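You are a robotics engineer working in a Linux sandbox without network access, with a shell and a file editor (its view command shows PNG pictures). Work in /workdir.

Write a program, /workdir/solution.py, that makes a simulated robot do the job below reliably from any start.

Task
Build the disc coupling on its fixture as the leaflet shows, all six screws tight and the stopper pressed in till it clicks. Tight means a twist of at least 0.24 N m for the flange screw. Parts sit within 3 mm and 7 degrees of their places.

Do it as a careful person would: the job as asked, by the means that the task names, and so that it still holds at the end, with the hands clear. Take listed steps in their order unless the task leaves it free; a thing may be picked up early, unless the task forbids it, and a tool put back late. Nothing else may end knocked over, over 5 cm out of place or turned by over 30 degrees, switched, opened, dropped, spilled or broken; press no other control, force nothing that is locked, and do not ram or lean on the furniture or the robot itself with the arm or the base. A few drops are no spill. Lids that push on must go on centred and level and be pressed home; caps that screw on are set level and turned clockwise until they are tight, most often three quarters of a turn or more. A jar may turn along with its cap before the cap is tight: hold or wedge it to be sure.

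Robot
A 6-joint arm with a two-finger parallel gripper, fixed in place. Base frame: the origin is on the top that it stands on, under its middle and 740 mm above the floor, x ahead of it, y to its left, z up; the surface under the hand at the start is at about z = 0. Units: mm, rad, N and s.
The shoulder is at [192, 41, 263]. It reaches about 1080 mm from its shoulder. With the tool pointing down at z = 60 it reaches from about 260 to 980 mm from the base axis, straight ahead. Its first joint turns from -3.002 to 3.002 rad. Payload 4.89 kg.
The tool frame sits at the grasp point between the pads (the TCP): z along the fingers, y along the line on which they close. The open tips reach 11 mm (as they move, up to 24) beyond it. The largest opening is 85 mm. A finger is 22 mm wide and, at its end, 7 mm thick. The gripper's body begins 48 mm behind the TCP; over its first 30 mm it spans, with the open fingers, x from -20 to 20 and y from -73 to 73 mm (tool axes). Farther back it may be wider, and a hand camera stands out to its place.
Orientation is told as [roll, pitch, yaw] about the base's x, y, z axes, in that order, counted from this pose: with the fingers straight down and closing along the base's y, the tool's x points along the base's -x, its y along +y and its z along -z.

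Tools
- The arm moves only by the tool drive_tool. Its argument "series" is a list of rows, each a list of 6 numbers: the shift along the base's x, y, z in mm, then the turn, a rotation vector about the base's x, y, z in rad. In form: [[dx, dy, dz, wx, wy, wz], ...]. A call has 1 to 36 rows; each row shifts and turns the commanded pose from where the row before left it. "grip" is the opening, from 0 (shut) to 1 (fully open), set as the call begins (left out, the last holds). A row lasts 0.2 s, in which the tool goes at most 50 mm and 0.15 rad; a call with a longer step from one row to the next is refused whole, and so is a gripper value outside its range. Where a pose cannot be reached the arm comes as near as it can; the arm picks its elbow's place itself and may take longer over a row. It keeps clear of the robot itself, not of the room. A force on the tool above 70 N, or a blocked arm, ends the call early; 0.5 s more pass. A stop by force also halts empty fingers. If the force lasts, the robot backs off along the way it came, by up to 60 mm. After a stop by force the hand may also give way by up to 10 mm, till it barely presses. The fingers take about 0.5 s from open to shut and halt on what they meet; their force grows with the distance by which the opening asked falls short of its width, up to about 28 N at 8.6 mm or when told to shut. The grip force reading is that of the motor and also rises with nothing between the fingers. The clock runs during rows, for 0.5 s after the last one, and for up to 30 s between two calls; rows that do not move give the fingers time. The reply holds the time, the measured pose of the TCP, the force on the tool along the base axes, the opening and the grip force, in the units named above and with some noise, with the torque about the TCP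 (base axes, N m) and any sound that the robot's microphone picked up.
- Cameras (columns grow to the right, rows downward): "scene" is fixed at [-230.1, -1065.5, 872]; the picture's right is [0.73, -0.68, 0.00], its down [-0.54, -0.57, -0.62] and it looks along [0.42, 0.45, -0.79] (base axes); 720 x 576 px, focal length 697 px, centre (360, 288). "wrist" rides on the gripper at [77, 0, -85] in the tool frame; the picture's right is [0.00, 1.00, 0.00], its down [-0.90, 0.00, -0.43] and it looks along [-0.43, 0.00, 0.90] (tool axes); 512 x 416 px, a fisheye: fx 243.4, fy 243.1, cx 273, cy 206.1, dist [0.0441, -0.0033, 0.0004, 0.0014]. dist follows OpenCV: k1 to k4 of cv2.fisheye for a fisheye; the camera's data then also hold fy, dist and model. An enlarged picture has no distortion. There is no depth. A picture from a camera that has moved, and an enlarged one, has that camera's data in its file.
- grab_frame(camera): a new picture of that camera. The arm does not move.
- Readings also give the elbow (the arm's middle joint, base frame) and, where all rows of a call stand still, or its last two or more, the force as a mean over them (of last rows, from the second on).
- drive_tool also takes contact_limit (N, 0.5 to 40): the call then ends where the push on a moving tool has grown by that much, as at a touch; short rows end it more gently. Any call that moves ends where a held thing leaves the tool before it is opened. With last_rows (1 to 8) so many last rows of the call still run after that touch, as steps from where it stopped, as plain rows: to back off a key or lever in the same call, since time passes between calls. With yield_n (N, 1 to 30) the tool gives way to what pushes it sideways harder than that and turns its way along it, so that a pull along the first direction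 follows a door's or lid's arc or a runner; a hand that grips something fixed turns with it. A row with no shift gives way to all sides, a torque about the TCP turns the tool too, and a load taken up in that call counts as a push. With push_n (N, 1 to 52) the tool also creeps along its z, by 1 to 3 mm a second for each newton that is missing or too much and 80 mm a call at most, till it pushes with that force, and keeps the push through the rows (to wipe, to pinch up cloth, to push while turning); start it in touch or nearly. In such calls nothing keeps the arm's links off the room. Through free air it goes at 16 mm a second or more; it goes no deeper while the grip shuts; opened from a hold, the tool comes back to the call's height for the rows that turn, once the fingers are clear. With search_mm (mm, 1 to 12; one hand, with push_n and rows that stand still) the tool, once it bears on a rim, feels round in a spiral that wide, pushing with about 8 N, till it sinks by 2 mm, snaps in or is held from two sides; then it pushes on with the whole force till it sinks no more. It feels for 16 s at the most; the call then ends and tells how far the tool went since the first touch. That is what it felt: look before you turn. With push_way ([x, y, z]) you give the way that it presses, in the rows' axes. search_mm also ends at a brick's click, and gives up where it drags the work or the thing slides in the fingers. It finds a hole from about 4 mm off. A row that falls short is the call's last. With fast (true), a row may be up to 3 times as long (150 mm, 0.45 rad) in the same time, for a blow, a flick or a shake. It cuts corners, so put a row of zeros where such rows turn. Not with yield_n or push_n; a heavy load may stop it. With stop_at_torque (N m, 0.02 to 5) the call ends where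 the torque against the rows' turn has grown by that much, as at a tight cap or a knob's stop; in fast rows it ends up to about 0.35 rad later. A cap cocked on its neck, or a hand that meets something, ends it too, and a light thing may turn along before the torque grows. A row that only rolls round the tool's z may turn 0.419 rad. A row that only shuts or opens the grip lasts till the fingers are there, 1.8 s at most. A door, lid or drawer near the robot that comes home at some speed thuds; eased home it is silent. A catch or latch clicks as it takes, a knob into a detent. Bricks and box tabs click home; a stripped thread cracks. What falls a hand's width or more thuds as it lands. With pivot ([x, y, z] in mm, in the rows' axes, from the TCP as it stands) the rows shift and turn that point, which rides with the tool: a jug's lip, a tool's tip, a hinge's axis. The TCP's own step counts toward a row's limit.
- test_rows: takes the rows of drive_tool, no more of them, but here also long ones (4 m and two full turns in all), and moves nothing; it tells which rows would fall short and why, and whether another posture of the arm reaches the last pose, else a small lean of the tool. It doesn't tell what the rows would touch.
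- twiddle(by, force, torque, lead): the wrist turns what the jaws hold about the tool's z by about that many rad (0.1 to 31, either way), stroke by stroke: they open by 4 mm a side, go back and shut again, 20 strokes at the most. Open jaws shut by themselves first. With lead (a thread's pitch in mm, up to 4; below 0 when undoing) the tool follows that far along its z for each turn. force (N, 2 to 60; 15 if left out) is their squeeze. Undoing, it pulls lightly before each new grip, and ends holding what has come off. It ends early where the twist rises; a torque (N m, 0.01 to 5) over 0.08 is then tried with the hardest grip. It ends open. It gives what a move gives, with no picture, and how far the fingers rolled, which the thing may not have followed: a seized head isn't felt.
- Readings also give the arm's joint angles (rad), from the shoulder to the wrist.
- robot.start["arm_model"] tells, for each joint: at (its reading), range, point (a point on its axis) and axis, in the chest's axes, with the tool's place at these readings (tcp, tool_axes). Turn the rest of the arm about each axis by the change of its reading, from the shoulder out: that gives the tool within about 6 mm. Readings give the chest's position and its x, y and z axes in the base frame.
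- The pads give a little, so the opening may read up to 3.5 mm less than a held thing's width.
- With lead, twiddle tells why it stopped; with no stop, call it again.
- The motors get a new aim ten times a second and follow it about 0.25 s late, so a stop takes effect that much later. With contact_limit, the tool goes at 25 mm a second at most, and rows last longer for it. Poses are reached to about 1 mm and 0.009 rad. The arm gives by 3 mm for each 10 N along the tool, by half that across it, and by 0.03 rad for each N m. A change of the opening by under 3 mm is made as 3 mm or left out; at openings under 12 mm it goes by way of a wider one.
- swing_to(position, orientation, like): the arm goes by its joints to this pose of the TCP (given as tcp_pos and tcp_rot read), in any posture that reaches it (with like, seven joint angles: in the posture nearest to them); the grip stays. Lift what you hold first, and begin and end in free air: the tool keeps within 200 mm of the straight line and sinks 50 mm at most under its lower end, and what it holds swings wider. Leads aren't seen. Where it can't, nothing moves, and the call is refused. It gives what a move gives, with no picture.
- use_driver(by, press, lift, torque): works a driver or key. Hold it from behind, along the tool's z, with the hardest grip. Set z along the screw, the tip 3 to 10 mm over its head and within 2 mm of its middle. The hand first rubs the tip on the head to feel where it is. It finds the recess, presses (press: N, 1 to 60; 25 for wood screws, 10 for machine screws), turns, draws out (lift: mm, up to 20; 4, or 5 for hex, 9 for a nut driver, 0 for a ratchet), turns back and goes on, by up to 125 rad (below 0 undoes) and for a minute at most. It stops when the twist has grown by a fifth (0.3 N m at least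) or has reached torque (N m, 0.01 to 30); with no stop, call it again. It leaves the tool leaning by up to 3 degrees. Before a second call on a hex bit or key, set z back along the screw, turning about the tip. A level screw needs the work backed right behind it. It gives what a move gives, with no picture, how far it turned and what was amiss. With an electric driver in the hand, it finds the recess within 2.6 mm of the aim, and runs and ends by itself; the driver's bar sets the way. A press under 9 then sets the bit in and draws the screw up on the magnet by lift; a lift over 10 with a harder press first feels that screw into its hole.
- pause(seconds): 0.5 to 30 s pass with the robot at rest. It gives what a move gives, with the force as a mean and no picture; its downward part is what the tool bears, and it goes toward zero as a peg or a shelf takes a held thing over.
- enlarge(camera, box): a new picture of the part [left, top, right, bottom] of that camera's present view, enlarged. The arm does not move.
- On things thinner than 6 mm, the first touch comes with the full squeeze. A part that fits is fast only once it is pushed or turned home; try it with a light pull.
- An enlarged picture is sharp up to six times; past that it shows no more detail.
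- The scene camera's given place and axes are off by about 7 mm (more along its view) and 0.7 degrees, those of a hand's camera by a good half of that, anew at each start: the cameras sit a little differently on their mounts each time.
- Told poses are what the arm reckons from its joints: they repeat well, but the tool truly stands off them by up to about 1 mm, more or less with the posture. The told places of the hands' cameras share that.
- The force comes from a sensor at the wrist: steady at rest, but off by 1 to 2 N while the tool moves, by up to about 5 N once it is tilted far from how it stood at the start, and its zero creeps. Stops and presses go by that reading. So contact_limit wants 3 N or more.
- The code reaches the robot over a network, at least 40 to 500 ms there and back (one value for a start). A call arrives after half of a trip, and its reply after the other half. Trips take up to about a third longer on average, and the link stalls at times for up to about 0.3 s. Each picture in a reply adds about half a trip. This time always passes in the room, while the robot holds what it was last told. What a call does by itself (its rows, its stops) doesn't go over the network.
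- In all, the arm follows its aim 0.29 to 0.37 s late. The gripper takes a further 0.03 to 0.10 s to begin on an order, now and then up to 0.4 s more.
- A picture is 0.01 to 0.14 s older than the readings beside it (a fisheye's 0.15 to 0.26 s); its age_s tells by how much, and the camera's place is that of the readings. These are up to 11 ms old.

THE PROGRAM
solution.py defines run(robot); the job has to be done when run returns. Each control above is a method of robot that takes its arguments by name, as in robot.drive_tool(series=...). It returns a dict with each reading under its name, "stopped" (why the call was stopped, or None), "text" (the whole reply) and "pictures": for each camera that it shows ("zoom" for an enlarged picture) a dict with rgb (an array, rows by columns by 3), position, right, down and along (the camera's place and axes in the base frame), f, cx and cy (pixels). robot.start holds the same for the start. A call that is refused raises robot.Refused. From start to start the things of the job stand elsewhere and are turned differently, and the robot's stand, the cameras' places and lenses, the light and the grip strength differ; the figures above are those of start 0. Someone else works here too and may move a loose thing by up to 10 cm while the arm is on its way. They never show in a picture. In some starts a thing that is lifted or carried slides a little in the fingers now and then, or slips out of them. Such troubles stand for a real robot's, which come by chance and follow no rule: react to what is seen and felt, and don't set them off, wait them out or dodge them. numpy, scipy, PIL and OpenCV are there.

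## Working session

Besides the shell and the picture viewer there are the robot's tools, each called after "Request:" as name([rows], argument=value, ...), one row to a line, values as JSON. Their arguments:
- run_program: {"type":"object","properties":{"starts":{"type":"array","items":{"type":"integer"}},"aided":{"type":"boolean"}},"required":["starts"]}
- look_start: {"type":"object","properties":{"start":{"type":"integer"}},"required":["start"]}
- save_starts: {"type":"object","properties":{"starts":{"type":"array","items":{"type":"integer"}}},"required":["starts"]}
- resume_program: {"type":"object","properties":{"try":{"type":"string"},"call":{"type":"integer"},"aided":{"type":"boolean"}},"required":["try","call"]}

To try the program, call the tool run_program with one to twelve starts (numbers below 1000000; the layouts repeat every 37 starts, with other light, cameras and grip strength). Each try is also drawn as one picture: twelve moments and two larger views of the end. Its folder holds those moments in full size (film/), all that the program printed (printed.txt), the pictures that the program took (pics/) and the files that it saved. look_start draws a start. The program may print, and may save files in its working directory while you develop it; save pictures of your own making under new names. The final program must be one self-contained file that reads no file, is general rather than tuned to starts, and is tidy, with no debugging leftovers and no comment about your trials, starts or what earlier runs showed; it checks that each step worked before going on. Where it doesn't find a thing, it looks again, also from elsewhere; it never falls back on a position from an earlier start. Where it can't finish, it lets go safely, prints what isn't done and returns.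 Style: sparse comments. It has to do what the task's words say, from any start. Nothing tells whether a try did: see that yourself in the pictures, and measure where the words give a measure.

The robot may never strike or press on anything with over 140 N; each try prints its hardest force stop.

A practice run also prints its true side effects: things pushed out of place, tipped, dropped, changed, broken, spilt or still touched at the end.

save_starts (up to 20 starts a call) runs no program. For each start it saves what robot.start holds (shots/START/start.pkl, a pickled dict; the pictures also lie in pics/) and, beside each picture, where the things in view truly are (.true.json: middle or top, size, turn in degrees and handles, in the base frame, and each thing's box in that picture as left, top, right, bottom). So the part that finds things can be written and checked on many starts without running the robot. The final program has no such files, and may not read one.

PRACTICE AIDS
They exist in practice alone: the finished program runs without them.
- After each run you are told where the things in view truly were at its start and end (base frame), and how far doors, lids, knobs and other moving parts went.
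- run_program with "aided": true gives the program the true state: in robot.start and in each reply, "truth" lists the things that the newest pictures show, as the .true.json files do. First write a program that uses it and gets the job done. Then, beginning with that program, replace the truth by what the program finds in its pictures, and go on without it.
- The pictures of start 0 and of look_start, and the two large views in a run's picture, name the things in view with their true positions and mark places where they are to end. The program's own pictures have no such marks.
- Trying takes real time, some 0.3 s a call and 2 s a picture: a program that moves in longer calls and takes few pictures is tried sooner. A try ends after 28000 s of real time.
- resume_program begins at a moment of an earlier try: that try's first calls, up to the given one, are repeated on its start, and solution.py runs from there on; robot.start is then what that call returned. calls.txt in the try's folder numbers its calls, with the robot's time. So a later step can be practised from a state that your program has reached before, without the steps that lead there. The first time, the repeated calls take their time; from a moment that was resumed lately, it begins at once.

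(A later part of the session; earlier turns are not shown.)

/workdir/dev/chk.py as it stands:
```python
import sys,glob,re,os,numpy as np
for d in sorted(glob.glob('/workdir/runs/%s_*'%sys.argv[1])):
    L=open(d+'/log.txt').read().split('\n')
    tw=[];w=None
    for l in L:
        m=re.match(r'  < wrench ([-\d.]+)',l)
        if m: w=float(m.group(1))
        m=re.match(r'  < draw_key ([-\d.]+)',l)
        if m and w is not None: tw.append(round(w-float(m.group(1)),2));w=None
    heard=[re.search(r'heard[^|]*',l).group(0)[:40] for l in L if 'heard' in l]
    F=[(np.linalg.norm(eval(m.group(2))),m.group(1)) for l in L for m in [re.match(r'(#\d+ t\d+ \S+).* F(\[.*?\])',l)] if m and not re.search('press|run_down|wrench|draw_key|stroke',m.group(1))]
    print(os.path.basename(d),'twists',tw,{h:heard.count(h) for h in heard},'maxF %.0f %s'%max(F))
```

View /workdir/runs/031_start231/film.png

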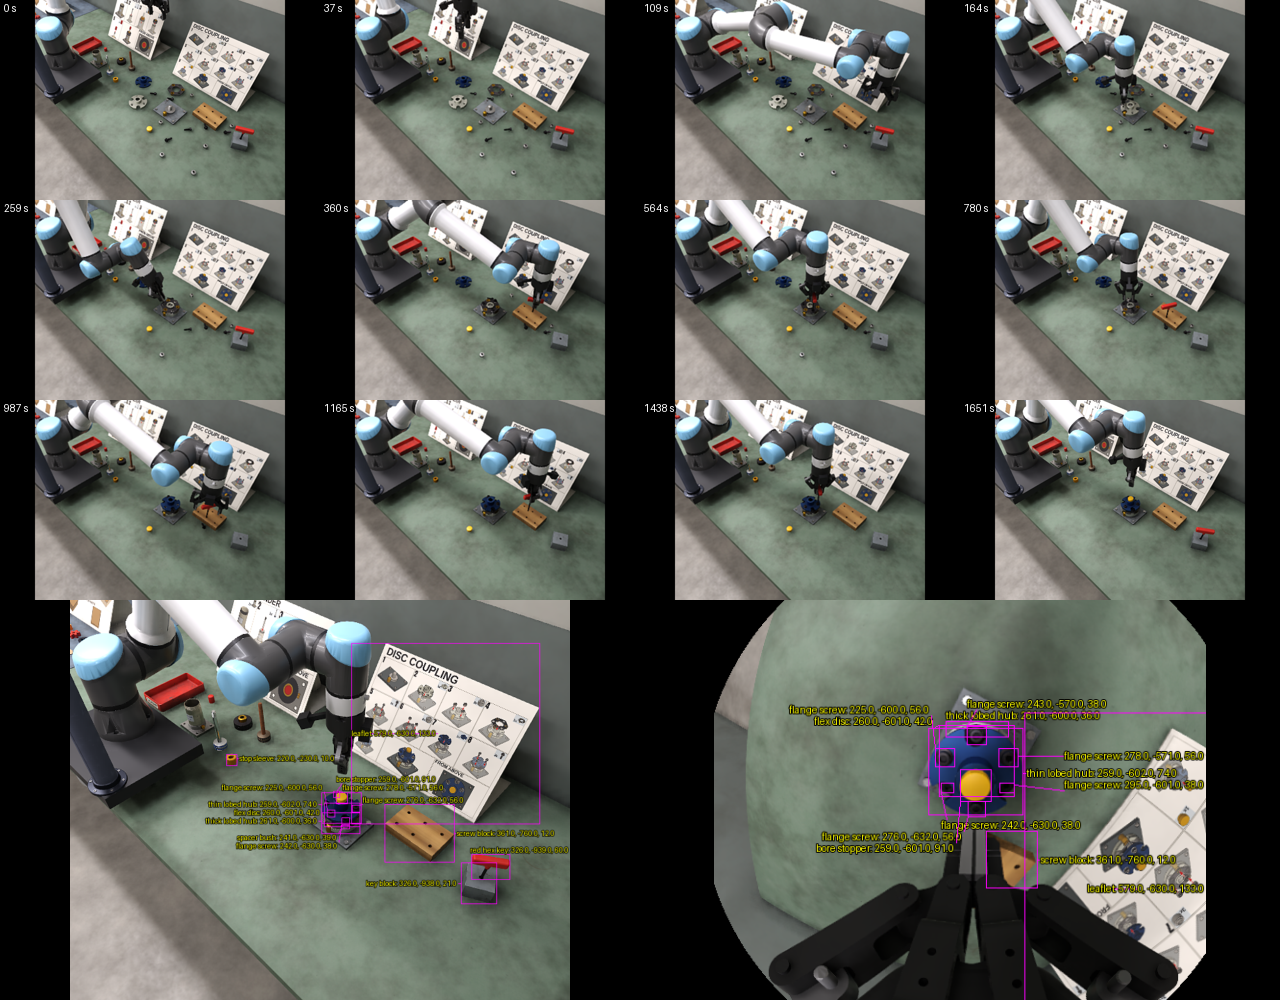

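Request:
run_program(starts=[237,238,239,240,242,243,246,247,248,249,250,251])

```text
start 237: the program ran to its end; ended at 1578 s after 797 calls; force stops 0; side effects: none; picture: runs/032_start237/film.png
truly, at the start (base frame, mm): thick lobed hub middle [209.0, -492.0, 16.0], turned 174.0 degrees; flex disc middle [415.0, -650.0, 6.0], turned 88.0 degrees; thin lobed hub middle [388.0, -422.0, 16.0], turned 20.0 degrees; spacer bush middle [286.0, -546.0, 8.0], turned -178.0 degrees; spacer bush middle [434.0, -917.0, 8.0], turned 56.0 degrees; spacer bush middle [202.0, -925.0, 8.0], turned 167.0 degrees; spacer bush middle [191.0, -648.0, 8.0], turned -113.0 degrees; spacer bush middle [97.0, -607.0, 8.0], turned -43.0 degrees; spacer bush middle [140.0, -898.0, 8.0], turned 109.0 degrees; flange screw middle [376.0, -573.0, 7.0], turned -38.0 degrees; flange screw middle [287.0, -817.0, 7.0], turned 138.0 degrees; flange screw middle [441.0, -534.0, 7.0], turned 23.0 degrees; flange screw middle [434.0, -735.0, 7.0], turned 118.0 degrees; flange screw middle [82.0, -713.0, 7.0], turned -70.0 degrees; flange screw middle [232.0, -805.0, 7.0], turned -147.0 degrees; bore stopper middle [281.0, -751.0, 9.0], turned 152.0 degrees
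truly, at the end (base frame, mm): thick lobed hub middle [260.0, -651.0, 36.0], turned 148.0 degrees; flex disc middle [260.0, -651.0, 42.0], turned 28.0 degrees; thin lobed hub middle [260.0, -651.0, 74.0], turned -32.0 degrees; spacer bush middle [242.0, -680.0, 39.0], turned 149.0 degrees; flange screw middle [242.0, -680.0, 38.0], turned -122.0 degrees; flange screw middle [225.0, -650.0, 56.0], turned 117.0 degrees; flange screw middle [244.0, -620.0, 38.0], turned 102.0 degrees; flange screw middle [276.0, -682.0, 56.0], turned -67.0 degrees; flange screw middle [295.0, -651.0, 38.0], turned 21.0 degrees; flange screw middle [278.0, -621.0, 56.0], turned -7.0 degrees; bore stopper middle [259.0, -651.0, 92.0], turned 149.0 degrees; screw block middle [362.0, -805.0, 12.0], turned -90.0 degrees; leaflet middle [579.0, -680.0, 133.0], turned -90.0 degrees; red hex key middle [357.0, -957.0, 60.0], turned -73.0 degrees; key block middle [358.0, -956.0, 21.0], turned -87.0 degrees; stop sleeve middle [220.0, -280.0, 10.0], turned -90.0 degrees
The coupling is built.
calls 797, robot 1577 s, real 3720 s

start 238: the program ran to its end; ended at 3502 s after 1618 calls; force stops 0; side effects: none; picture: runs/032_start238/film.png
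truly, at the start (base frame, mm): thick lobed hub middle [426.0, -110.0, 16.0], turned -44.0 degrees; flex disc middle [614.0, -100.0, 6.0], turned -81.0 degrees; thin lobed hub middle [501.0, -4.0, 16.0], turned 167.0 degrees; spacer bush middle [297.0, -203.0, 8.0], turned -7.0 degrees; spacer bush middle [528.0, -251.0, 8.0], turned 81.0 degrees; spacer bush middle [655.0, -400.0, 8.0], turned 97.0 degrees; spacer bush middle [435.0, -215.0, 8.0], turned -4.0 degrees; spacer bush middle [372.0, -227.0, 8.0], turned 1.0 degrees; spacer bush middle [499.0, -218.0, 8.0], turned 137.0 degrees; flange screw middle [759.0, -120.0, 7.0], turned 37.0 degrees; flange screw middle [848.0, -197.0, 7.0], turned 78.0 degrees; flange screw middle [714.0, -329.0, 7.0], turned -63.0 degrees; flange screw middle [572.0, 72.0, 7.0], turned -7.0 degrees; flange screw middle [676.0, -48.0, 7.0], turned 153.0 degrees; flange screw middle [619.0, -263.0, 7.0], turned 97.0 degrees; bore stopper middle [566.0, -291.0, 9.0], turned -166.0 degrees
truly, at the end (base frame, mm): thick lobed hub middle [537.0, -169.0, 36.0], turned -43.0 degrees; flex disc middle [537.0, -170.0, 42.0], turned -44.0 degrees; thin lobed hub middle [501.0, -4.0, 16.0], turned 167.0 degrees; spacer bush middle [175.0, 201.0, 9.0], turned 138.0 degrees; spacer bush middle [528.0, -137.0, 53.0], turned 41.0 degrees; spacer bush middle [547.0, -203.0, 39.0], turned -49.0 degrees; spacer bush middle [561.0, -144.0, 39.0], turned 16.0 degrees; spacer bush middle [514.0, -195.0, 53.0], turned 138.0 degrees; flange screw middle [759.0, -120.0, 7.0], turned 37.0 degrees; flange screw middle [561.0, -144.0, 38.0], turned 73.0 degrees; flange screw middle [547.0, -203.0, 38.0], turned -38.0 degrees; flange screw middle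 [572.0, 72.0, 7.0], turned -7.0 degrees; flange screw middle [676.0, -48.0, 7.0], turned 153.0 degrees; flange screw middle [503.0, -161.0, 38.0], turned 104.0 degrees; bore stopper middle [566.0, -291.0, 9.0], turned -166.0 degrees; key block middle [832.0, -317.0, 21.0], turned -66.0 degrees
fitting a bush: the bush slipped from the fingers
fitting a bush: the hand cannot get at the bush
putting the key away: the hand cannot get at the key
fitting a bush: the bush is not where it was
Not done: fitting a bush failed
Not done: 1 x bush not fitted
Not done: 1 x thin hub not fitted
Not done: 1 x stopper not fitted
Not done: 3 x screw not fitted
Not done: 3 screws not tight
calls 1618, robot 3502 s, real 5704 s

start 239: the program ran to its end; ended at 1661 s after 841 calls; force stops 0; side effects: none; picture: runs/032_start239/film.png
truly, at the start (base frame, mm): thick lobed hub middle [79.0, -412.0, 16.0], turned -81.0 degrees; flex disc middle [371.0, -580.0, 6.0], turned 51.0 degrees; thin lobed hub middle [249.0, -330.0, 16.0], turned -166.0 degrees; spacer bush middle [139.0, -721.0, 8.0], turned -68.0 degrees; spacer bush middle [237.0, -819.0, 8.0], turned 3.0 degrees; spacer bush middle [194.0, -714.0, 8.0], turned 53.0 degrees; spacer bush middle [178.0, -874.0, 8.0], turned 163.0 degrees; spacer bush middle [103.0, -820.0, 8.0], turned -44.0 degrees; spacer bush middle [149.0, -792.0, 8.0], turned 72.0 degrees; flange screw middle [134.0, -535.0, 7.0], turned -141.0 degrees; flange screw middle [195.0, -792.0, 7.0], turned -138.0 degrees; flange screw middle [441.0, -721.0, 7.0], turned 48.0 degrees; flange screw middle [313.0, -688.0, 7.0], turned 8.0 degrees; flange screw middle [433.0, -775.0, 7.0], turned -138.0 degrees; flange screw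 middle [152.0, -602.0, 7.0], turned -138.0 degrees; bore stopper middle [168.0, -666.0, 9.0], turned -12.0 degrees
truly, at the end (base frame, mm): thick lobed hub middle [261.0, -600.0, 36.0], turned -92.0 degrees; flex disc middle [261.0, -601.0, 42.0], turned 28.0 degrees; thin lobed hub middle [261.0, -602.0, 74.0], turned -152.0 degrees; spacer bush middle [242.0, -630.0, 39.0], turned 0.0 degrees; flange screw middle [244.0, -569.0, 38.0], turned 163.0 degrees; flange screw middle [242.0, -630.0, 38.0], turned -123.0 degrees; flange screw middle [226.0, -600.0, 56.0], turned -177.0 degrees; flange screw middle [277.0, -632.0, 56.0], turned -79.0 degrees; flange screw middle [279.0, -571.0, 56.0], turned 63.0 degrees; flange screw middle [296.0, -601.0, 38.0], turned 162.0 degrees; bore stopper middle [261.0, -601.0, 91.0], turned 1.0 degrees; screw block middle [362.0, -754.0, 12.0], turned -90.0 degrees; leaflet middle [583.0, -610.0, 133.0], turned -90.0 degrees; red hex key middle [408.0, -899.0, 60.0], turned -58.0 degrees; key block middle [408.0, -897.0, 21.0], turned -72.0 degrees; stop sleeve middle [220.0, -230.0, 10.0], turned -90.0 degrees
The coupling is built.
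calls 841, robot 1661 s, real 3920 s

start 240: the program ran to its end; ended at 1644 s after 791 calls; force stops 0; side effects: none; picture: runs/032_start240/film.png
truly, at the start (base frame, mm): thick lobed hub middle [55.0, -539.0, 16.0], turned -163.0 degrees; flex disc middle [384.0, -603.0, 6.0], turned 14.0 degrees; thin lobed hub middle [296.0, -404.0, 16.0], turned -76.0 degrees; spacer bush middle [234.0, -872.0, 8.0], turned 165.0 degrees; spacer bush middle [409.0, -874.0, 8.0], turned 88.0 degrees; spacer bush middle [438.0, -737.0, 8.0], turned 26.0 degrees; spacer bush middle [102.0, -647.0, 8.0], turned -26.0 degrees; spacer bush middle [175.0, -623.0, 8.0], turned -87.0 degrees; spacer bush middle [261.0, -818.0, 8.0], turned -180.0 degrees; flange screw middle [113.0, -739.0, 7.0], turned -167.0 degrees; flange screw middle [223.0, -483.0, 7.0], turned 79.0 degrees; flange screw middle [299.0, -686.0, 7.0], turned -68.0 degrees; flange screw middle [200.0, -659.0, 7.0], turned -167.0 degrees; flange screw middle [462.0, -783.0, 7.0], turned 42.0 degrees; flange screw middle [260.0, -768.0, 7.0], turned -94.0 degrees; bore stopper middle [164.0, -776.0, 9.0], turned -168.0 degrees
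truly, at the end (base frame, mm): thick lobed hub middle [261.0, -600.0, 36.0], turned -92.0 degrees; flex disc middle [260.0, -601.0, 42.0], turned 28.0 degrees; thin lobed hub middle [261.0, -600.0, 74.0], turned -32.0 degrees; spacer bush middle [279.0, -571.0, 53.0], turned -44.0 degrees; spacer bush middle [244.0, -570.0, 39.0], turned 134.0 degrees; flange screw middle [242.0, -630.0, 38.0], turned -117.0 degrees; flange screw middle [296.0, -601.0, 38.0], turned -31.0 degrees; flange screw middle [279.0, -571.0, 56.0], turned 132.0 degrees; flange screw middle [277.0, -632.0, 56.0], turned 26.0 degrees; flange screw middle [225.0, -600.0, 56.0], turned 174.0 degrees; flange screw middle [244.0, -569.0, 38.0], turned 82.0 degrees; bore stopper middle [261.0, -601.0, 91.0], turned -155.0 degrees; screw block middle [362.0, -754.0, 12.0], turned -90.0 degrees; red hex key middle [310.0, -888.0, 60.0], turned -101.0 degrees; leaflet middle [579.0, -630.0, 133.0], turned -90.0 degrees; key block middle [310.0, -888.0, 21.0], turned -115.0 degrees
The coupling is built.
calls 791, robot 1644 s, real 3720 s

start 242: the program ran to its end; ended at 1401 s after 810 calls; force stops 0; side effects: none; picture: runs/032_start242/film.png
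truly, at the start (base frame, mm): thick lobed hub middle [210.0, -491.0, 16.0], turned 67.0 degrees; flex disc middle [321.0, -629.0, 6.0], turned -91.0 degrees; thin lobed hub middle [347.0, -446.0, 16.0], turned 106.0 degrees; spacer bush middle [233.0, -757.0, 8.0], turned -36.0 degrees; spacer bush middle [72.0, -741.0, 8.0], turned 73.0 degrees; spacer bush middle [392.0, -774.0, 8.0], turned 86.0 degrees; spacer bush middle [99.0, -597.0, 8.0], turned 133.0 degrees; spacer bush middle [391.0, -821.0, 8.0], turned 155.0 degrees; spacer bush middle [94.0, -821.0, 8.0], turned 116.0 degrees; flange screw middle [34.0, -885.0, 7.0], turned 173.0 degrees; flange screw middle [140.0, -793.0, 7.0], turned -179.0 degrees; flange screw middle [340.0, -536.0, 7.0], turned 50.0 degrees; flange screw middle [331.0, -703.0, 7.0], turned -164.0 degrees; flange screw middle [54.0, -970.0, 7.0], turned -173.0 degrees; flange screw middle [150.0, -639.0, 10.0], turned 156.0 degrees; bore stopper middle [325.0, -965.0, 9.0], turned -70.0 degrees
truly, at the end (base frame, mm): thick lobed hub middle [210.0, -650.0, 36.0], turned 28.0 degrees; flex disc middle [210.0, -651.0, 42.0], turned -92.0 degrees; thin lobed hub middle [209.0, -651.0, 74.0], turned 88.0 degrees; flange screw middle [226.0, -682.0, 56.0], turned -56.0 degrees; flange screw middle [245.0, -651.0, 38.0], turned 175.0 degrees; flange screw middle [192.0, -680.0, 38.0], turned -108.0 degrees; flange screw middle [175.0, -649.0, 56.0], turned -161.0 degrees; flange screw middle [229.0, -621.0, 56.0], turned 3.0 degrees; flange screw middle [194.0, -620.0, 38.0], turned 170.0 degrees; bore stopper middle [210.0, -651.0, 91.0], turned -72.0 degrees; screw block middle [312.0, -804.0, 12.0], turned -90.0 degrees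; red hex key middle [238.0, -957.0, 60.0], turned -59.0 degrees; leaflet middle [529.0, -680.0, 133.0], turned -90.0 degrees; key block middle [238.0, -957.0, 21.0], turned -73.0 degrees
fitting a screw: the screw slipped from the fingers
The coupling is built.
calls 810, robot 1401 s, real 3168 s

start 243: the program ran to its end; ended at 1579 s after 801 calls; force stops 0; side effects: none; picture: runs/032_start243/film.png
truly, at the start (base frame, mm): thick lobed hub middle [367.0, -192.0, 16.0], turned 131.0 degrees; flex disc middle [620.0, -116.0, 6.0], turned -44.0 degrees; thin lobed hub middle [543.0, -2.0, 16.0], turned -127.0 degrees; spacer bush middle [890.0, -517.0, 8.0], turned -177.0 degrees; spacer bush middle [770.0, -388.0, 8.0], turned 67.0 degrees; spacer bush middle [813.0, -179.0, 8.0], turned 153.0 degrees; spacer bush middle [706.0, -302.0, 8.0], turned -77.0 degrees; spacer bush middle [475.0, -460.0, 8.0], turned -117.0 degrees; spacer bush middle [475.0, -315.0, 8.0], turned 29.0 degrees; flange screw middle [699.0, -381.0, 7.0], turned 50.0 degrees; flange screw middle [606.0, -389.0, 7.0], turned -44.0 degrees; flange screw middle [508.0, -239.0, 7.0], turned 99.0 degrees; flange screw middle [760.0, -515.0, 7.0], turned 39.0 degrees; flange screw middle [595.0, -326.0, 7.0], turned -121.0 degrees; flange screw middle [948.0, -367.0, 7.0], turned -1.0 degrees; bore stopper middle [804.0, -545.0, 9.0], turned 136.0 degrees
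truly, at the end (base frame, mm): thick lobed hub middle [609.0, -241.0, 36.0], turned -167.0 degrees; flex disc middle [609.0, -241.0, 42.0], turned -47.0 degrees; thin lobed hub middle [609.0, -242.0, 74.0], turned -108.0 degrees; flange screw middle [634.0, -217.0, 38.0], turned 47.0 degrees; flange screw middle [575.0, -231.0, 38.0], turned 126.0 degrees; flange screw middle [616.0, -275.0, 38.0], turned -73.0 degrees; flange screw middle [601.0, -207.0, 56.0], turned -14.0 degrees; flange screw middle [583.0, -265.0, 56.0], turned 117.0 degrees; flange screw middle [642.0, -252.0, 56.0], turned -21.0 degrees; bore stopper middle [608.0, -242.0, 91.0], turned 148.0 degrees; screw block middle [790.0, -278.0, 12.0], turned -45.0 degrees; red hex key middle [870.0, -396.0, 60.0], turned -33.0 degrees; leaflet middle [857.0, -34.0, 133.0], turned -45.0 degrees; key block middle [870.0, -396.0, 21.0], turned -47.0 degrees; stop sleeve middle [318.0, -7.0, 10.0], turned -45.0 degrees; rusty piston middle [403.0, 92.0, 63.0], turned -45.0 degrees
fitting a screw: the screw slipped from the fingers
The coupling is built.
calls 801, robot 1579 s, real 3683 s

start 246: the program ran to its end; ended at 1656 s after 811 calls; force stops 0; side effects: none; picture: runs/032_start246/film.png
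truly, at the start (base frame, mm): thick lobed hub middle [128.0, -502.0, 16.0], turned -36.0 degrees; flex disc middle [302.0, -330.0, 6.0], turned -80.0 degrees; thin lobed hub middle [386.0, -466.0, 16.0], turned -64.0 degrees; spacer bush middle [150.0, -648.0, 8.0], turned 180.0 degrees; spacer bush middle [226.0, -758.0, 8.0], turned 128.0 degrees; spacer bush middle [442.0, -685.0, 8.0], turned -106.0 degrees; spacer bush middle [272.0, -715.0, 8.0], turned -47.0 degrees; spacer bush middle [423.0, -882.0, 8.0], turned 52.0 degrees; spacer bush middle [174.0, -872.0, 8.0], turned -176.0 degrees; flange screw middle [134.0, -919.0, 7.0], turned -124.0 degrees; flange screw middle [392.0, -597.0, 7.0], turned -47.0 degrees; flange screw middle [208.0, -816.0, 7.0], turned -148.0 degrees; flange screw middle [182.0, -667.0, 7.0], turned 161.0 degrees; flange screw middle [108.0, -593.0, 7.0], turned 129.0 degrees; flange screw middle [62.0, -732.0, 7.0], turned 138.0 degrees; bore stopper middle [21.0, -632.0, 9.0], turned -91.0 degrees
truly, at the end (base frame, mm): thick lobed hub middle [260.0, -600.0, 36.0], turned 28.0 degrees; flex disc middle [260.0, -601.0, 42.0], turned -92.0 degrees; thin lobed hub middle [260.0, -601.0, 74.0], turned -33.0 degrees; flange screw middle [276.0, -632.0, 56.0], turned -64.0 degrees; flange screw middle [242.0, -630.0, 38.0], turned -114.0 degrees; flange screw middle [295.0, -601.0, 38.0], turned 169.0 degrees; flange screw middle [278.0, -571.0, 56.0], turned -93.0 degrees; flange screw middle [244.0, -570.0, 38.0], turned 126.0 degrees; flange screw middle [225.0, -600.0, 56.0], turned -173.0 degrees; bore stopper middle [260.0, -602.0, 91.0], turned -63.0 degrees; screw block middle [361.0, -755.0, 12.0], turned -90.0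 degrees; leaflet middle [580.0, -624.0, 133.0], turned -90.0 degrees; red hex key middle [307.0, -937.0, 60.0], turned -49.0 degrees; key block middle [305.0, -936.0, 21.0], turned -64.0 degrees; stop sleeve middle [220.0, -230.0, 10.0], turned -90.0 degrees; rusty piston middle [350.0, -220.0, 63.0], turned -90.0 degrees
fitting a bush: the bush slipped from the fingers
fitting a thin hub: the thin hub slipped from the fingers
The coupling is built.
calls 811, robot 1656 s, real 3673 s

start 247: the program ran to its end; ended at 1397 s after 754 calls; force stops 0; side effects: none; picture: runs/032_start247/film.png
truly, at the start (base frame, mm): thick lobed hub middle [300.0, -184.0, 16.0], turned 16.0 degrees; flex disc middle [683.0, -133.0, 6.0], turned 126.0 degrees; thin lobed hub middle [526.0, -75.0, 16.0], turned -35.0 degrees; spacer bush middle [635.0, -275.0, 8.0], turned -97.0 degrees; spacer bush middle [620.0, -14.0, 8.0], turned 118.0 degrees; spacer bush middle [694.0, -402.0, 8.0], turned 46.0 degrees; spacer bush middle [446.0, -351.0, 8.0], turned -41.0 degrees; spacer bush middle [575.0, -370.0, 8.0], turned 58.0 degrees; spacer bush middle [557.0, -486.0, 8.0], turned -75.0 degrees; flange screw middle [727.0, -431.0, 7.0], turned 130.0 degrees; flange screw middle [804.0, -526.0, 7.0], turned -108.0 degrees; flange screw middle [535.0, -305.0, 7.0], turned 134.0 degrees; flange screw middle [472.0, -164.0, 7.0], turned -132.0 degrees; flange screw middle [607.0, -130.0, 7.0], turned -73.0 degrees; flange screw middle [788.0, -372.0, 7.0], turned 79.0 degrees; bore stopper middle [631.0, -486.0, 9.0], turned 61.0 degrees
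truly, at the end (base frame, mm): thick lobed hub middle [573.0, -205.0, 36.0], turned 73.0 degrees; flex disc middle [573.0, -206.0, 42.0], turned 73.0 degrees; thin lobed hub middle [573.0, -206.0, 74.0], turned 12.0 degrees; flange screw middle [547.0, -229.0, 56.0], turned -170.0 degrees; flange screw middle [565.0, -172.0, 56.0], turned 128.0 degrees; flange screw middle [599.0, -181.0, 38.0], turned 47.0 degrees; flange screw middle [606.0, -216.0, 56.0], turned -41.0 degrees; flange screw middle [581.0, -239.0, 38.0], turned 42.0 degrees; flange screw middle [540.0, -195.0, 38.0], turned 156.0 degrees; bore stopper middle [573.0, -206.0, 91.0], turned 73.0 degrees; screw block middle [754.0, -243.0, 12.0], turned -45.0 degrees; leaflet middle [772.0, 33.0, 133.0], turned -43.0 degrees; red hex key middle [873.0, -340.0, 60.0], turned -5.0 degrees; key block middle [874.0, -340.0, 21.0], turned -18.0 degrees; rusty piston middle [368.0, 127.0, 63.0], turned -45.0 degrees
The coupling is built.
calls 754, robot 1397 s, real 3257 s

start 248: the program ran to its end; ended at 1427 s after 751 calls; force stops 0; side effects: none; picture: runs/032_start248/film.png
truly, at the start (base frame, mm): thick lobed hub middle [304.0, -190.0, 16.0], turned -31.0 degrees; flex disc middle [512.0, -88.0, 7.0], turned 30.0 degrees; thin lobed hub middle [377.0, 49.0, 16.0], turned 31.0 degrees; spacer bush middle [565.0, -532.0, 8.0], turned -73.0 degrees; spacer bush middle [406.0, -256.0, 8.0], turned -76.0 degrees; spacer bush middle [622.0, -293.0, 8.0], turned -59.0 degrees; spacer bush middle [514.0, -410.0, 8.0], turned -137.0 degrees; spacer bush middle [579.0, -365.0, 8.0], turned 100.0 degrees; spacer bush middle [659.0, -470.0, 8.0], turned 51.0 degrees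; flange screw middle [610.0, -164.0, 7.0], turned -133.0 degrees; flange screw middle [854.0, -319.0, 7.0], turned 30.0 degrees; flange screw middle [447.0, -328.0, 7.0], turned -170.0 degrees; flange screw middle [552.0, -484.0, 7.0], turned -96.0 degrees; flange screw middle [704.0, -158.0, 7.0], turned -63.0 degrees; flange screw middle [762.0, -207.0, 7.0], turned 86.0 degrees; bore stopper middle [849.0, -255.0, 9.0], turned -64.0 degrees
truly, at the end (base frame, mm): thick lobed hub middle [503.0, -205.0, 36.0], turned -47.0 degrees; flex disc middle [502.0, -206.0, 42.0], turned -48.0 degrees; thin lobed hub middle [502.0, -205.0, 74.0], turned 13.0 degrees; flange screw middle [510.0, -239.0, 38.0], turned -115.0 degrees; flange screw middle [476.0, -229.0, 56.0], turned -79.0 degrees; flange screw middle [528.0, -181.0, 38.0], turned 51.0 degrees; flange screw middle [469.0, -195.0, 38.0], turned -145.0 degrees; flange screw middle [535.0, -216.0, 56.0], turned 3.0 degrees; flange screw middle [494.0, -172.0, 56.0], turned 87.0 degrees; bore stopper middle [502.0, -206.0, 92.0], turned -82.0 degrees; screw block middle [684.0, -243.0, 12.0], turned -45.0 degrees; leaflet middle [749.0, -1.0, 133.0], turned -45.0 degrees; red hex key middle [777.0, -377.0, 60.0], turned -44.0 degrees; key block middle [777.0, -378.0, 21.0], turned -58.0 degrees; rusty piston middle [297.0, 127.0, 63.0], turned -45.0 degrees
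The coupling is built.
calls 751, robot 1427 s, real 3163 s

start 249: the program ran to its end; ended at 1550 s after 845 calls; force stops 0; side effects: none; picture: runs/032_start249/film.png
truly, at the start (base frame, mm): thick lobed hub middle [231.0, -468.0, 16.0], turned -84.0 degrees; flex disc middle [397.0, -470.0, 6.0], turned 141.0 degrees; thin lobed hub middle [139.0, -720.0, 16.0], turned -100.0 degrees; spacer bush middle [61.0, -832.0, 8.0], turned -71.0 degrees; spacer bush middle [449.0, -649.0, 8.0], turned -177.0 degrees; spacer bush middle [162.0, -839.0, 8.0], turned -116.0 degrees; spacer bush middle [228.0, -880.0, 8.0], turned -20.0 degrees; spacer bush middle [35.0, -547.0, 8.0], turned 88.0 degrees; spacer bush middle [64.0, -911.0, 8.0], turned -162.0 degrees; flange screw middle [83.0, -621.0, 7.0], turned -126.0 degrees; flange screw middle [154.0, -610.0, 7.0], turned -167.0 degrees; flange screw middle [298.0, -780.0, 7.0], turned -57.0 degrees; flange screw middle [397.0, -649.0, 7.0], turned 1.0 degrees; flange screw middle [366.0, -703.0, 7.0], turned -54.0 degrees; flange screw middle [249.0, -786.0, 7.0], turned -10.0 degrees; bore stopper middle [325.0, -962.0, 9.0], turned 139.0 degrees
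truly, at the end (base frame, mm): thick lobed hub middle [261.0, -650.0, 36.0], turned -92.0 degrees; flex disc middle [260.0, -651.0, 42.0], turned 148.0 degrees; thin lobed hub middle [261.0, -650.0, 74.0], turned -33.0 degrees; spacer bush middle [242.0, -680.0, 39.0], turned -134.0 degrees; flange screw middle [242.0, -680.0, 38.0], turned -79.0 degrees; flange screw middle [276.0, -682.0, 56.0], turned -88.0 degrees; flange screw middle [244.0, -620.0, 38.0], turned 35.0 degrees; flange screw middle [295.0, -651.0, 38.0], turned 2.0 degrees; flange screw middle [279.0, -621.0, 56.0], turned 40.0 degrees; flange screw middle [225.0, -649.0, 56.0], turned 107.0 degrees; bore stopper middle [261.0, -650.0, 91.0], turned 137.0 degrees; screw block middle [362.0, -804.0, 12.0], turned -90.0 degrees; leaflet middle [579.0, -680.0, 133.0], turned -90.0 degrees; red hex key middle [443.0, -946.0, 60.0], turned -95.0 degrees; key block middle [443.0, -947.0, 21.0], turned -109.0 degrees; stop sleeve middle [220.0, -280.0, 10.0], turned -90.0 degrees
fitting a bush: the bush slipped from the fingers
The coupling is built.
calls 845, robot 1550 s, real 3618 s

start 250: the program ran to its end; ended at 1843 s after 871 calls; force stops 0; side effects: none; picture: runs/032_start250/film.png
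truly, at the start (base frame, mm): thick lobed hub middle [402.0, -235.0, 16.0], turned -135.0 degrees; flex disc middle [644.0, -157.0, 6.0], turned -49.0 degrees; thin lobed hub middle [485.0, -128.0, 16.0], turned -98.0 degrees; spacer bush middle [693.0, -244.0, 8.0], turned -40.0 degrees; spacer bush middle [720.0, -282.0, 8.0], turned 79.0 degrees; spacer bush middle [730.0, -411.0, 8.0], turned -32.0 degrees; spacer bush middle [546.0, -543.0, 8.0], turned -156.0 degrees; spacer bush middle [820.0, -539.0, 8.0], turned 141.0 degrees; spacer bush middle [827.0, -484.0, 8.0], turned -50.0 degrees; flange screw middle [686.0, -433.0, 7.0], turned -166.0 degrees; flange screw middle [477.0, -328.0, 7.0], turned -148.0 degrees; flange screw middle [768.0, -445.0, 7.0], turned -121.0 degrees; flange screw middle [632.0, -462.0, 7.0], turned -157.0 degrees; flange screw middle [574.0, -577.0, 7.0], turned -98.0 degrees; flange screw middle [739.0, -332.0, 24.0], turned -48.0 degrees; bore stopper middle [885.0, -321.0, 9.0], turned 76.0 degrees
truly, at the end (base frame, mm): thick lobed hub middle [609.0, -312.0, 36.0], turned -167.0 degrees; flex disc middle [608.0, -312.0, 42.0], turned -47.0 degrees; thin lobed hub middle [609.0, -313.0, 74.0], turned -108.0 degrees; spacer bush middle [600.0, -278.0, 53.0], turned 31.0 degrees; spacer bush middle [575.0, -301.0, 39.0], turned -159.0 degrees; spacer bush middle [582.0, -336.0, 53.0], turned -86.0 degrees; flange screw middle [601.0, -278.0, 56.0], turned 122.0 degrees; flange screw middle [616.0, -345.0, 38.0], turned -113.0 degrees; flange screw middle [642.0, -323.0, 56.0], turned 25.0 degrees; flange screw middle [583.0, -336.0, 56.0], turned -176.0 degrees; flange screw middle [634.0, -287.0, 38.0], turned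 69.0 degrees; flange screw middle [575.0, -301.0, 38.0], turned -100.0 degrees; bore stopper middle [608.0, -313.0, 92.0], turned 59.0 degrees; screw block middle [789.0, -348.0, 12.0], turned -45.0 degrees; leaflet middle [857.0, -106.0, 133.0], turned -45.0 degrees; red hex key middle [930.0, -427.0, 60.0], turned -61.0 degrees
fitting a screw: the screw is not where it was
The coupling is built.
calls 871, robot 1843 s, real 3824 s

start 251: the program ran to its end; ended at 1834 s after 883 calls; force stops 0; side effects: none; picture: runs/032_start251/film.png
truly, at the start (base frame, mm): thick lobed hub middle [352.0, 464.0, 16.0], turned 30.0 degrees; flex disc middle [150.0, 683.0, 6.0], turned -7.0 degrees; thin lobed hub middle [77.0, 398.0, 16.0], turned 170.0 degrees; spacer bush middle [126.0, 573.0, 8.0], turned -90.0 degrees; spacer bush middle [437.0, 621.0, 8.0], turned 64.0 degrees; spacer bush middle [440.0, 741.0, 8.0], turned -146.0 degrees; spacer bush middle [250.0, 871.0, 8.0], turned 110.0 degrees; spacer bush middle [354.0, 696.0, 8.0], turned -55.0 degrees; spacer bush middle [507.0, 678.0, 8.0], turned -93.0 degrees; flange screw middle [149.0, 540.0, 7.0], turned 86.0 degrees; flange screw middle [49.0, 643.0, 7.0], turned 31.0 degrees; flange screw middle [205.0, 838.0, 7.0], turned 119.0 degrees; flange screw middle [262.0, 555.0, 12.0], turned 1.0 degrees; flange screw middle [468.0, 782.0, 7.0], turned 119.0 degrees; flange screw middle [478.0, 571.0, 7.0], turned -127.0 degrees; bore stopper middle [498.0, 858.0, 9.0], turned -3.0 degrees
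truly, at the end (base frame, mm): thick lobed hub middle [240.0, 609.0, 36.0], turned 43.0 degrees; flex disc middle [241.0, 610.0, 42.0], turned -77.0 degrees; thin lobed hub middle [240.0, 610.0, 74.0], turned 103.0 degrees; flange screw middle [216.0, 634.0, 38.0], turned 114.0 degrees; flange screw middle [230.0, 575.0, 38.0], turned -146.0 degrees; flange screw middle [251.0, 643.0, 56.0], turned 53.0 degrees; flange screw middle [265.0, 584.0, 56.0], turned -86.0 degrees; flange screw middle [207.0, 602.0, 56.0], turned 170.0 degrees; flange screw middle [275.0, 617.0, 38.0], turned -158.0 degrees; bore stopper middle [241.0, 610.0, 92.0], turned -5.0 degrees; screw block middle [278.0, 789.0, 12.0], turned 45.0 degrees; red hex key middle [393.0, 886.0, 60.0], turned 26.0 degrees; leaflet middle [76.0, 890.0, 133.0], turned 47.0 degrees; key block middle [393.0, 886.0, 21.0], turned 26.0 degrees; stop sleeve middle [7.0, 318.0, 10.0], turned 45.0 degrees; rusty piston middle [-92.0, 403.0, 63.0], turned 45.0 degrees
clearing the fixture: the screw slipped from the fingers
fitting a screw: the screw slipped from the fingers
fitting a thin hub: the thin hub slipped from the fingers
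The coupling is built.
calls 883, robot 1834 s, real 3955 s
```

```bash
cd /workdir/dev; python chk.py 032 | cut -c1-170; python lg.py 32:238 0 2000 -v "take_stock\)|^#|key_fit|hunted|find_perched|found key|check_hold|refit|lower" | grep -A70 "slipped" | cut -c1-150 | head -100
```

```text
032_start237 twists [0.31, 0.32, 0.3, 0.31, 0.3, 0.34] {'heard: snap ': 1} maxF 6 #443 t808 fit_bushes>fit>insert>lower
032_start238 twists [0.31, 0.3, 0.35] {} maxF 11 #1310 t2761 fit_bushes>fit>fetch>drag
032_start239 twists [0.35, 0.31, 0.33, 0.33, 0.34, 0.34] {'heard: snap': 1} maxF 6 #425 t761 fit_bushes>fit>insert>lower
032_start240 twists [0.29, 0.34, 0.29, 0.33, 0.32, 0.32] {'heard: snap': 1} maxF 6 #456 t871 fit_bushes>fit>insert>lower
032_start242 twists [0.34, 0.31, 0.34, 0.33, 0.34, 0.32] {'heard: snap': 1} maxF 5 #765 t1331 stow_key>move_key>insert>lower
032_start243 twists [0.34, 0.33, 0.32, 0.33, 0.34, 0.33] {'heard: snap': 1} maxF 6 #456 t840 fit_bushes>fit>insert>lower
032_start246 twists [0.32, 0.33, 0.33, 0.4, 0.3, 0.3] {'heard: snap': 1} maxF 5 #97 t162 fit_bushes>fit>insert>lower
032_start247 twists [0.33, 0.31, 0.31, 0.33, 0.32, 0.35] {'heard: snap': 1} maxF 5 #523 t937 fit>fetch>take>go
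032_start248 twists [0.36, 0.35, 0.31, 0.31, 0.35, 0.37] {'heard: snap': 1} maxF 5 #416 t742 fit_bushes>fit>insert>lower
032_start249 twists [0.31, 0.32, 0.36, 0.34, 0.34, 0.31] {'heard: snap': 1} maxF 5 #498 t834 fetch>set_aside>set_down>lower
032_start250 twists [0.35, 0.33, 0.35, 0.31, 0.32, 0.37] {'heard: snap': 1} maxF 7 #298 t568 fetch_key>move_key>insert>lower
032_start251 twists [0.3, 0.34, 0.33, 0.34, 0.32, 0.31] {'heard: snap': 1} maxF 5 #156 t261 fit>insert>lower
< insert !! the bush slipped from the fingers
> look_about [510.8 -135.5 109.7]
found bush 0.45 [171.2 194.1 9.5] y-110.2 z[0.632 0.775 0]
< look_about None
> fetch bush [24]
> take <bush [528.8 -250.3 0.1] y0.0> <grip lean19 w19/34 c3>
(fit_part) bush 0.92 [-0.35 -0.15 0.04] [0 0 0]
< take None hold [-4.5 0 31.1] y46.9 z[0.337 -0.002 -0.941]
< fetch True
> insert <disc [537.4 -170.1 35.8] y104.0 z[0.001 0 1]> [528.9 -136.1 44.8] y-136.0 z[0.001 0 1] 3.00 1.60
< insert True
> confirm <bush [529.2 -135.8 45.3] y-135.3 z[0.001 -0.001 1]> <disc [537.4 -170.1 35.8] y104.0 z[0.001 0 1]> [528.9 -136.1 44.8] y-136.0 z[0.001 0 1]
< confirm True
< persist <bush [529.4 -135.1 44.9] y-135.3 z[0.001 0 1]>
> persist  fitting a bush 14
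> fetch bush [24]
> take <bush [499 -217.4 0.1] y-0.0> <grip lean19 w19/34 c3>
(fit_part) bush 0.88 [-0.22 -0.47 0.03] [0 0 0]
< take None hold [-4.6 0 31.5] y46.6 z[0.329 -0.003 -0.944]
< fetch True
> insert <disc [538.3 -169 35.9] y104.7 z[0.001 0 1]> [513.5 -193.6 44.9] y-0.3 z[0.001 0 1] 3.00 1.60
< insert True
> confirm <bush [513.3 -194.1 45.3] y-0.1 z[0.004 0.003 1]> <disc [538.3 -169 35.9] y104.7 z[0.001 0 1]> [513.5 -193.6 44.9] y-0.3 z[0.001 0 1]
< confirm True
< persist <bush [513.1 -193.9 44.9] y-0.3 z[0.001 0 1]>
> persist  fitting a bush 14
> fetch bush [24]
> set_aside <bush [515.2 -196.1 32.8] y-7.1 z[-0.11 0.068 0.992]> [24]
< set_aside False
> drag <bush [515.2 -196.1 32.8] y-7.1 z[-0.11 0.068 0.992]>
< drag False
< fetch !! the hand cannot get at the bush
> look_about [514.32 -195.6 40.77]
found bush 0.46 [181.4 206.6 9.5] y-102.6 z[-0.629 -0.777 0]
< look_about None
> fetch bush [24]
> set_aside <bush [522.4 -103.9 -0.7] y0.4 z[0.256 0.087 0.963]> [24]
< set_aside False
> drag <bush [522.4 -103.9 -0.7] y0.4 z[0.256 0.087 0.963]>
> look_about [524.47 -103.16 6.96]
found bush 0.44 [175.5 202.4 0] y-0.0
< look_about None
< drag True
< fetch False
> fetch bush [24]
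> set_aside <bush [550.9 -235.6 -1.2] y-25.8 z[-0.172 -0.003 0.985]> [24]
< set_aside False
> drag <bush [550.9 -235.6 -1.2] y-25.8 z[-0.172 -0.003 0.985]>
> look_about [549.55 -235.6 6.71]
found bush 0.49 [175.5 202.6 0] y-0.0
< look_about None
< drag True
< fetch False
> fetch bush [24]
> set_aside <bush [840.7 -312.5 98.4] y155.5 z[-0.768 -0.586 -0.259]> [24]
< set_aside False
> drag <bush [840.7 -312.5 98.4] y155.5 z[-0.768 -0.586 -0.259]>
< drag False
> stow_key rack
> persist  putting the key away
> move_key False
> set_aside <key [831.9 -315.6 5.7] y127.6 z[0.005 0.005 1]> [48]
< set_aside False
< move_key !! the hand cannot get at the key
> look_about [832.16 -315.28 59.91]
found bush 0.46 [181.6 206 9.5] y47.3 z[-0.615 -0.789 0]
< look_about None
> move_key False
> take <key [832 -315.8 5.4] y127.7 z[0.004 0.006 1]> <grip lean0 w16/34 c1>
(fit_part) holder 0.94 [0.13 0.28 0.12] [0 0 0.002]
< take None hold [0.2 0 94.6] y179.8 z[-0.002 0 -1]
```

View /workdir/runs/032_start238/film.png

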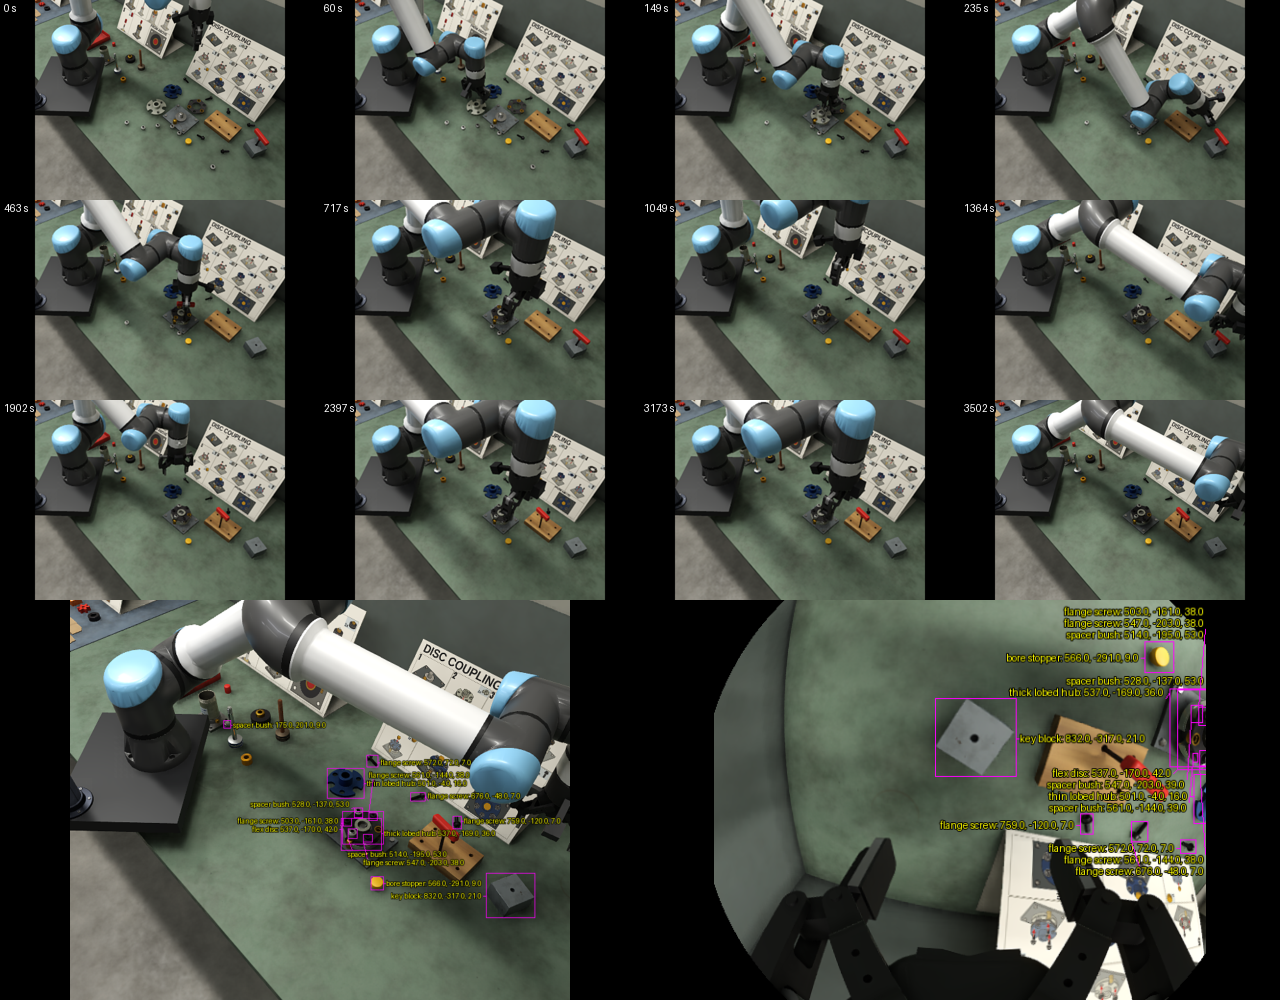

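```bash
cd /workdir/dev; cat st.py; grep -n "slipped" -B8 ../runs/032_start238/log.txt | cut -c1-220 | head -14; python lg.py 32:238 0 2000 -g "found bush" | awk '{print}' | cut -c1-100 | head -30
```

```text
"""room from a recorded state"""
from rec import *
def load_state(run,n,who=None):
    R=rec(run);S=[r for r in R if r['what']=='state' and r['n']<=n and who in (None,r['who'])][-1]
    H=[r for r in R if r['what']=='heights'][-1]['H'].astype(float);S0=[r for r in R if r['what']=='state' and len(r['things'])>5][0]
    th=things(S0['things']);room=Room(Grid(th[0].T,5.),H,th)
    th[:]=things(S['things']);room.update();return S,room,th
def grips_why(room,t,k=8,skip=()):
    G=[(room.grip_cost(t,g,skip)[0],g) for g in grips(t,True)]
    print(t.kind,pp(inv(room.things[0].T)@t.T),'r%.0f'%norm((t.middle-FIRST_AXIS)[:2]),'n',len(G),'reach',sum(why(room,g.tool,(),())!='reach' for _,g in G))
    for c,g in sorted([x for x in G if why(room,x[1].tool,(),())!='reach'],key=lambda x:x[0])[:k]: print('     %.0f lean %.0f w%.0f/%.0f'%(c,np.degrees(lean_of(g.tool)),g.width,g.opening),why(room,g.tool,(g.width,g.opening),(t,*skip)))
def layout(st):
    D=[d for d in sorted(glob.glob('/workdir/runs/*/rec.pkl')) if int(d.split('start')[1].split('/')[0])%37==st and d.split('/')[3][:3]>='021' and 'heights' in [r['what'] for r in pickle.load(open(d,'rb'))]]
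    import os
    if D:
        RR=pickle.load(open(D[-1],'rb'));H=[r for r in RR if r['what']=='heights'][-1]['H'].astype(float);kn=[r for r in RR if r['what']=='state' and len(r['things'])>5][0]['things']
        if st in(20,25) and os.path.exists(D[-1][:-7]+'redo.pkl'): kn=pickle.load(open(D[-1][:-7]+'redo.pkl','rb'))
    elif os.path.exists('/workdir/runs/018_start%d/found2.pkl'%st): m,kn,H=pickle.load(open('/workdir/runs/018_start%d/found2.pkl'%st,'rb'))
    else: return None
    return kn,H
def room_of(st):
    l=layout(st)
    if l: th=things(l[0]);return Room(Grid(th[0].T,5.),l[1],th)
def topview(room,c,half=90,px=3.3,tools=()):
    n=int(2*half*px);F=room.things[0].T;c=carry(inv(F),c);i,j=np.mgrid[:n,:n];L=np.dstack([c[0]+j/px-half,c[1]+half-i/px,0*i]);im=np.full((n,n,3),(90,130,90),np.uint8)
    for z in (2,7,12,22,33,60):
        P=carry(F,L+UP*z)
        for t in room.things+[room.leaflet]:
            if t.distance(carry(F,c)[None])[0]<2*half:
                im[t.distance(P)<0]=np.array({'rack':(40,120,190),'screw':(20,20,20),'key':(0,0,200),'thin hub':(170,60,20)}.get(t.kind,(150,150,150)))*(0.8+z/120)
    for T,w in tools:
        for z,col in ((22,(255,255,0)),(3,(255,0,255))):
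            m=(Thing('h',T,hand_shape(w)).distance(carry(F,L+UP*z))<0).astype(np.uint8);im[m>cv2.erode(m,np.ones((3,3)))]=col
    return im
833-  < take None hold [-4.2 -0.  31.3] y-163.9 z[0.331, -0.002, -0.944]
834-  < fetch True
835-  > check_hold 
836-#421 fit_bushes>fit>check_hold pic cpu0.0
837-    refine(check_hold) bush score 0.86 moved [-0.09  0.08  0.  ] [0.001, -0.003, 0.0] 
838-  < check_hold True hold [-4.2  0.1 31.3] y-163.9 z[0.334, -0.002, -0.943]
839-  > insert <disc [ 537.4 -170.1   35.8] y104.0 z[0.001, 0.0, 1.0]> [ 528.9 -136.1   44.8] y74.0 z[0.001, 0.0, 1.0] 3.00 1.60
840-#422 t684 fit_bushes>fit>insert>go [series=16] [510.8, -135.5, 109.7] j6 -1.89 F[0.3, 0.4, -0.8] T[-0.12, 0.02, -0.02] w0.0 g17 cpu0.2 dt3.5 stopped in row 12: the held thing left the tool; the commanded pose is now 
841:  < insert !! the bush slipped from the fingers
62 found bush 0.92 [435.2 -213.8 0.1] y-0.0
62 found bush 0.88 [372.2 -226.5 0] y0.0
62 found bush 0.87 [655.4 -399.5 0] y-0.0
62 found bush 0.85 [528.8 -250.3 0.1] y0.0
62 found bush 0.85 [297.5 -202.4 0] y0.0
62 found bush 0.84 [499 -217.4 0.1] y-0.0
457 found bush 0.45 [171.2 194.1 9.5] y-110.2 z[0.632 0.775 0]
551 found bush 0.46 [181.4 206.6 9.5] y-102.6 z[-0.629 -0.777 0]
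629 found bush 0.44 [175.5 202.4 0] y-0.0
707 found bush 0.49 [175.5 202.6 0] y-0.0
779 found bush 0.46 [181.6 206 9.5] y47.3 z[-0.615 -0.789 0]
876 found bush 0.47 [181.4 206.3 9.5] y-158.0 z[-0.613 -0.79 0]
953 found bush 0.46 [181.7 206 9.5] y49.5 z[-0.626 -0.78 0]
1027 found bush 0.46 [181.8 205.8 9.5] y90.7 z[-0.619 -0.785 0]
1105 found bush 0.45 [181.3 206 9.5] y54.3 z[-0.616 -0.788 0]
1183 found bush 0.47 [855.8 -284.4 0] y-0.0
1265 found bush 0.52 [883.8 -324.9 9.5] y-170.9 z[-0.981 -0.195 0]
1347 found bush 0.44 [181.6 206.2 9.5] y-130.0 z[-0.613 -0.79 0]
1425 found bush 0.46 [171.9 193.6 9.5] y-30.3 z[0.629 0.778 0]
1502 found bush 0.46 [171.9 193.2 9.5] y-115.2 z[0.63 0.776 0]
1580 found bush 0.46 [171.7 193.5 9.5] y-116.8 z[0.628 0.778 0]
```

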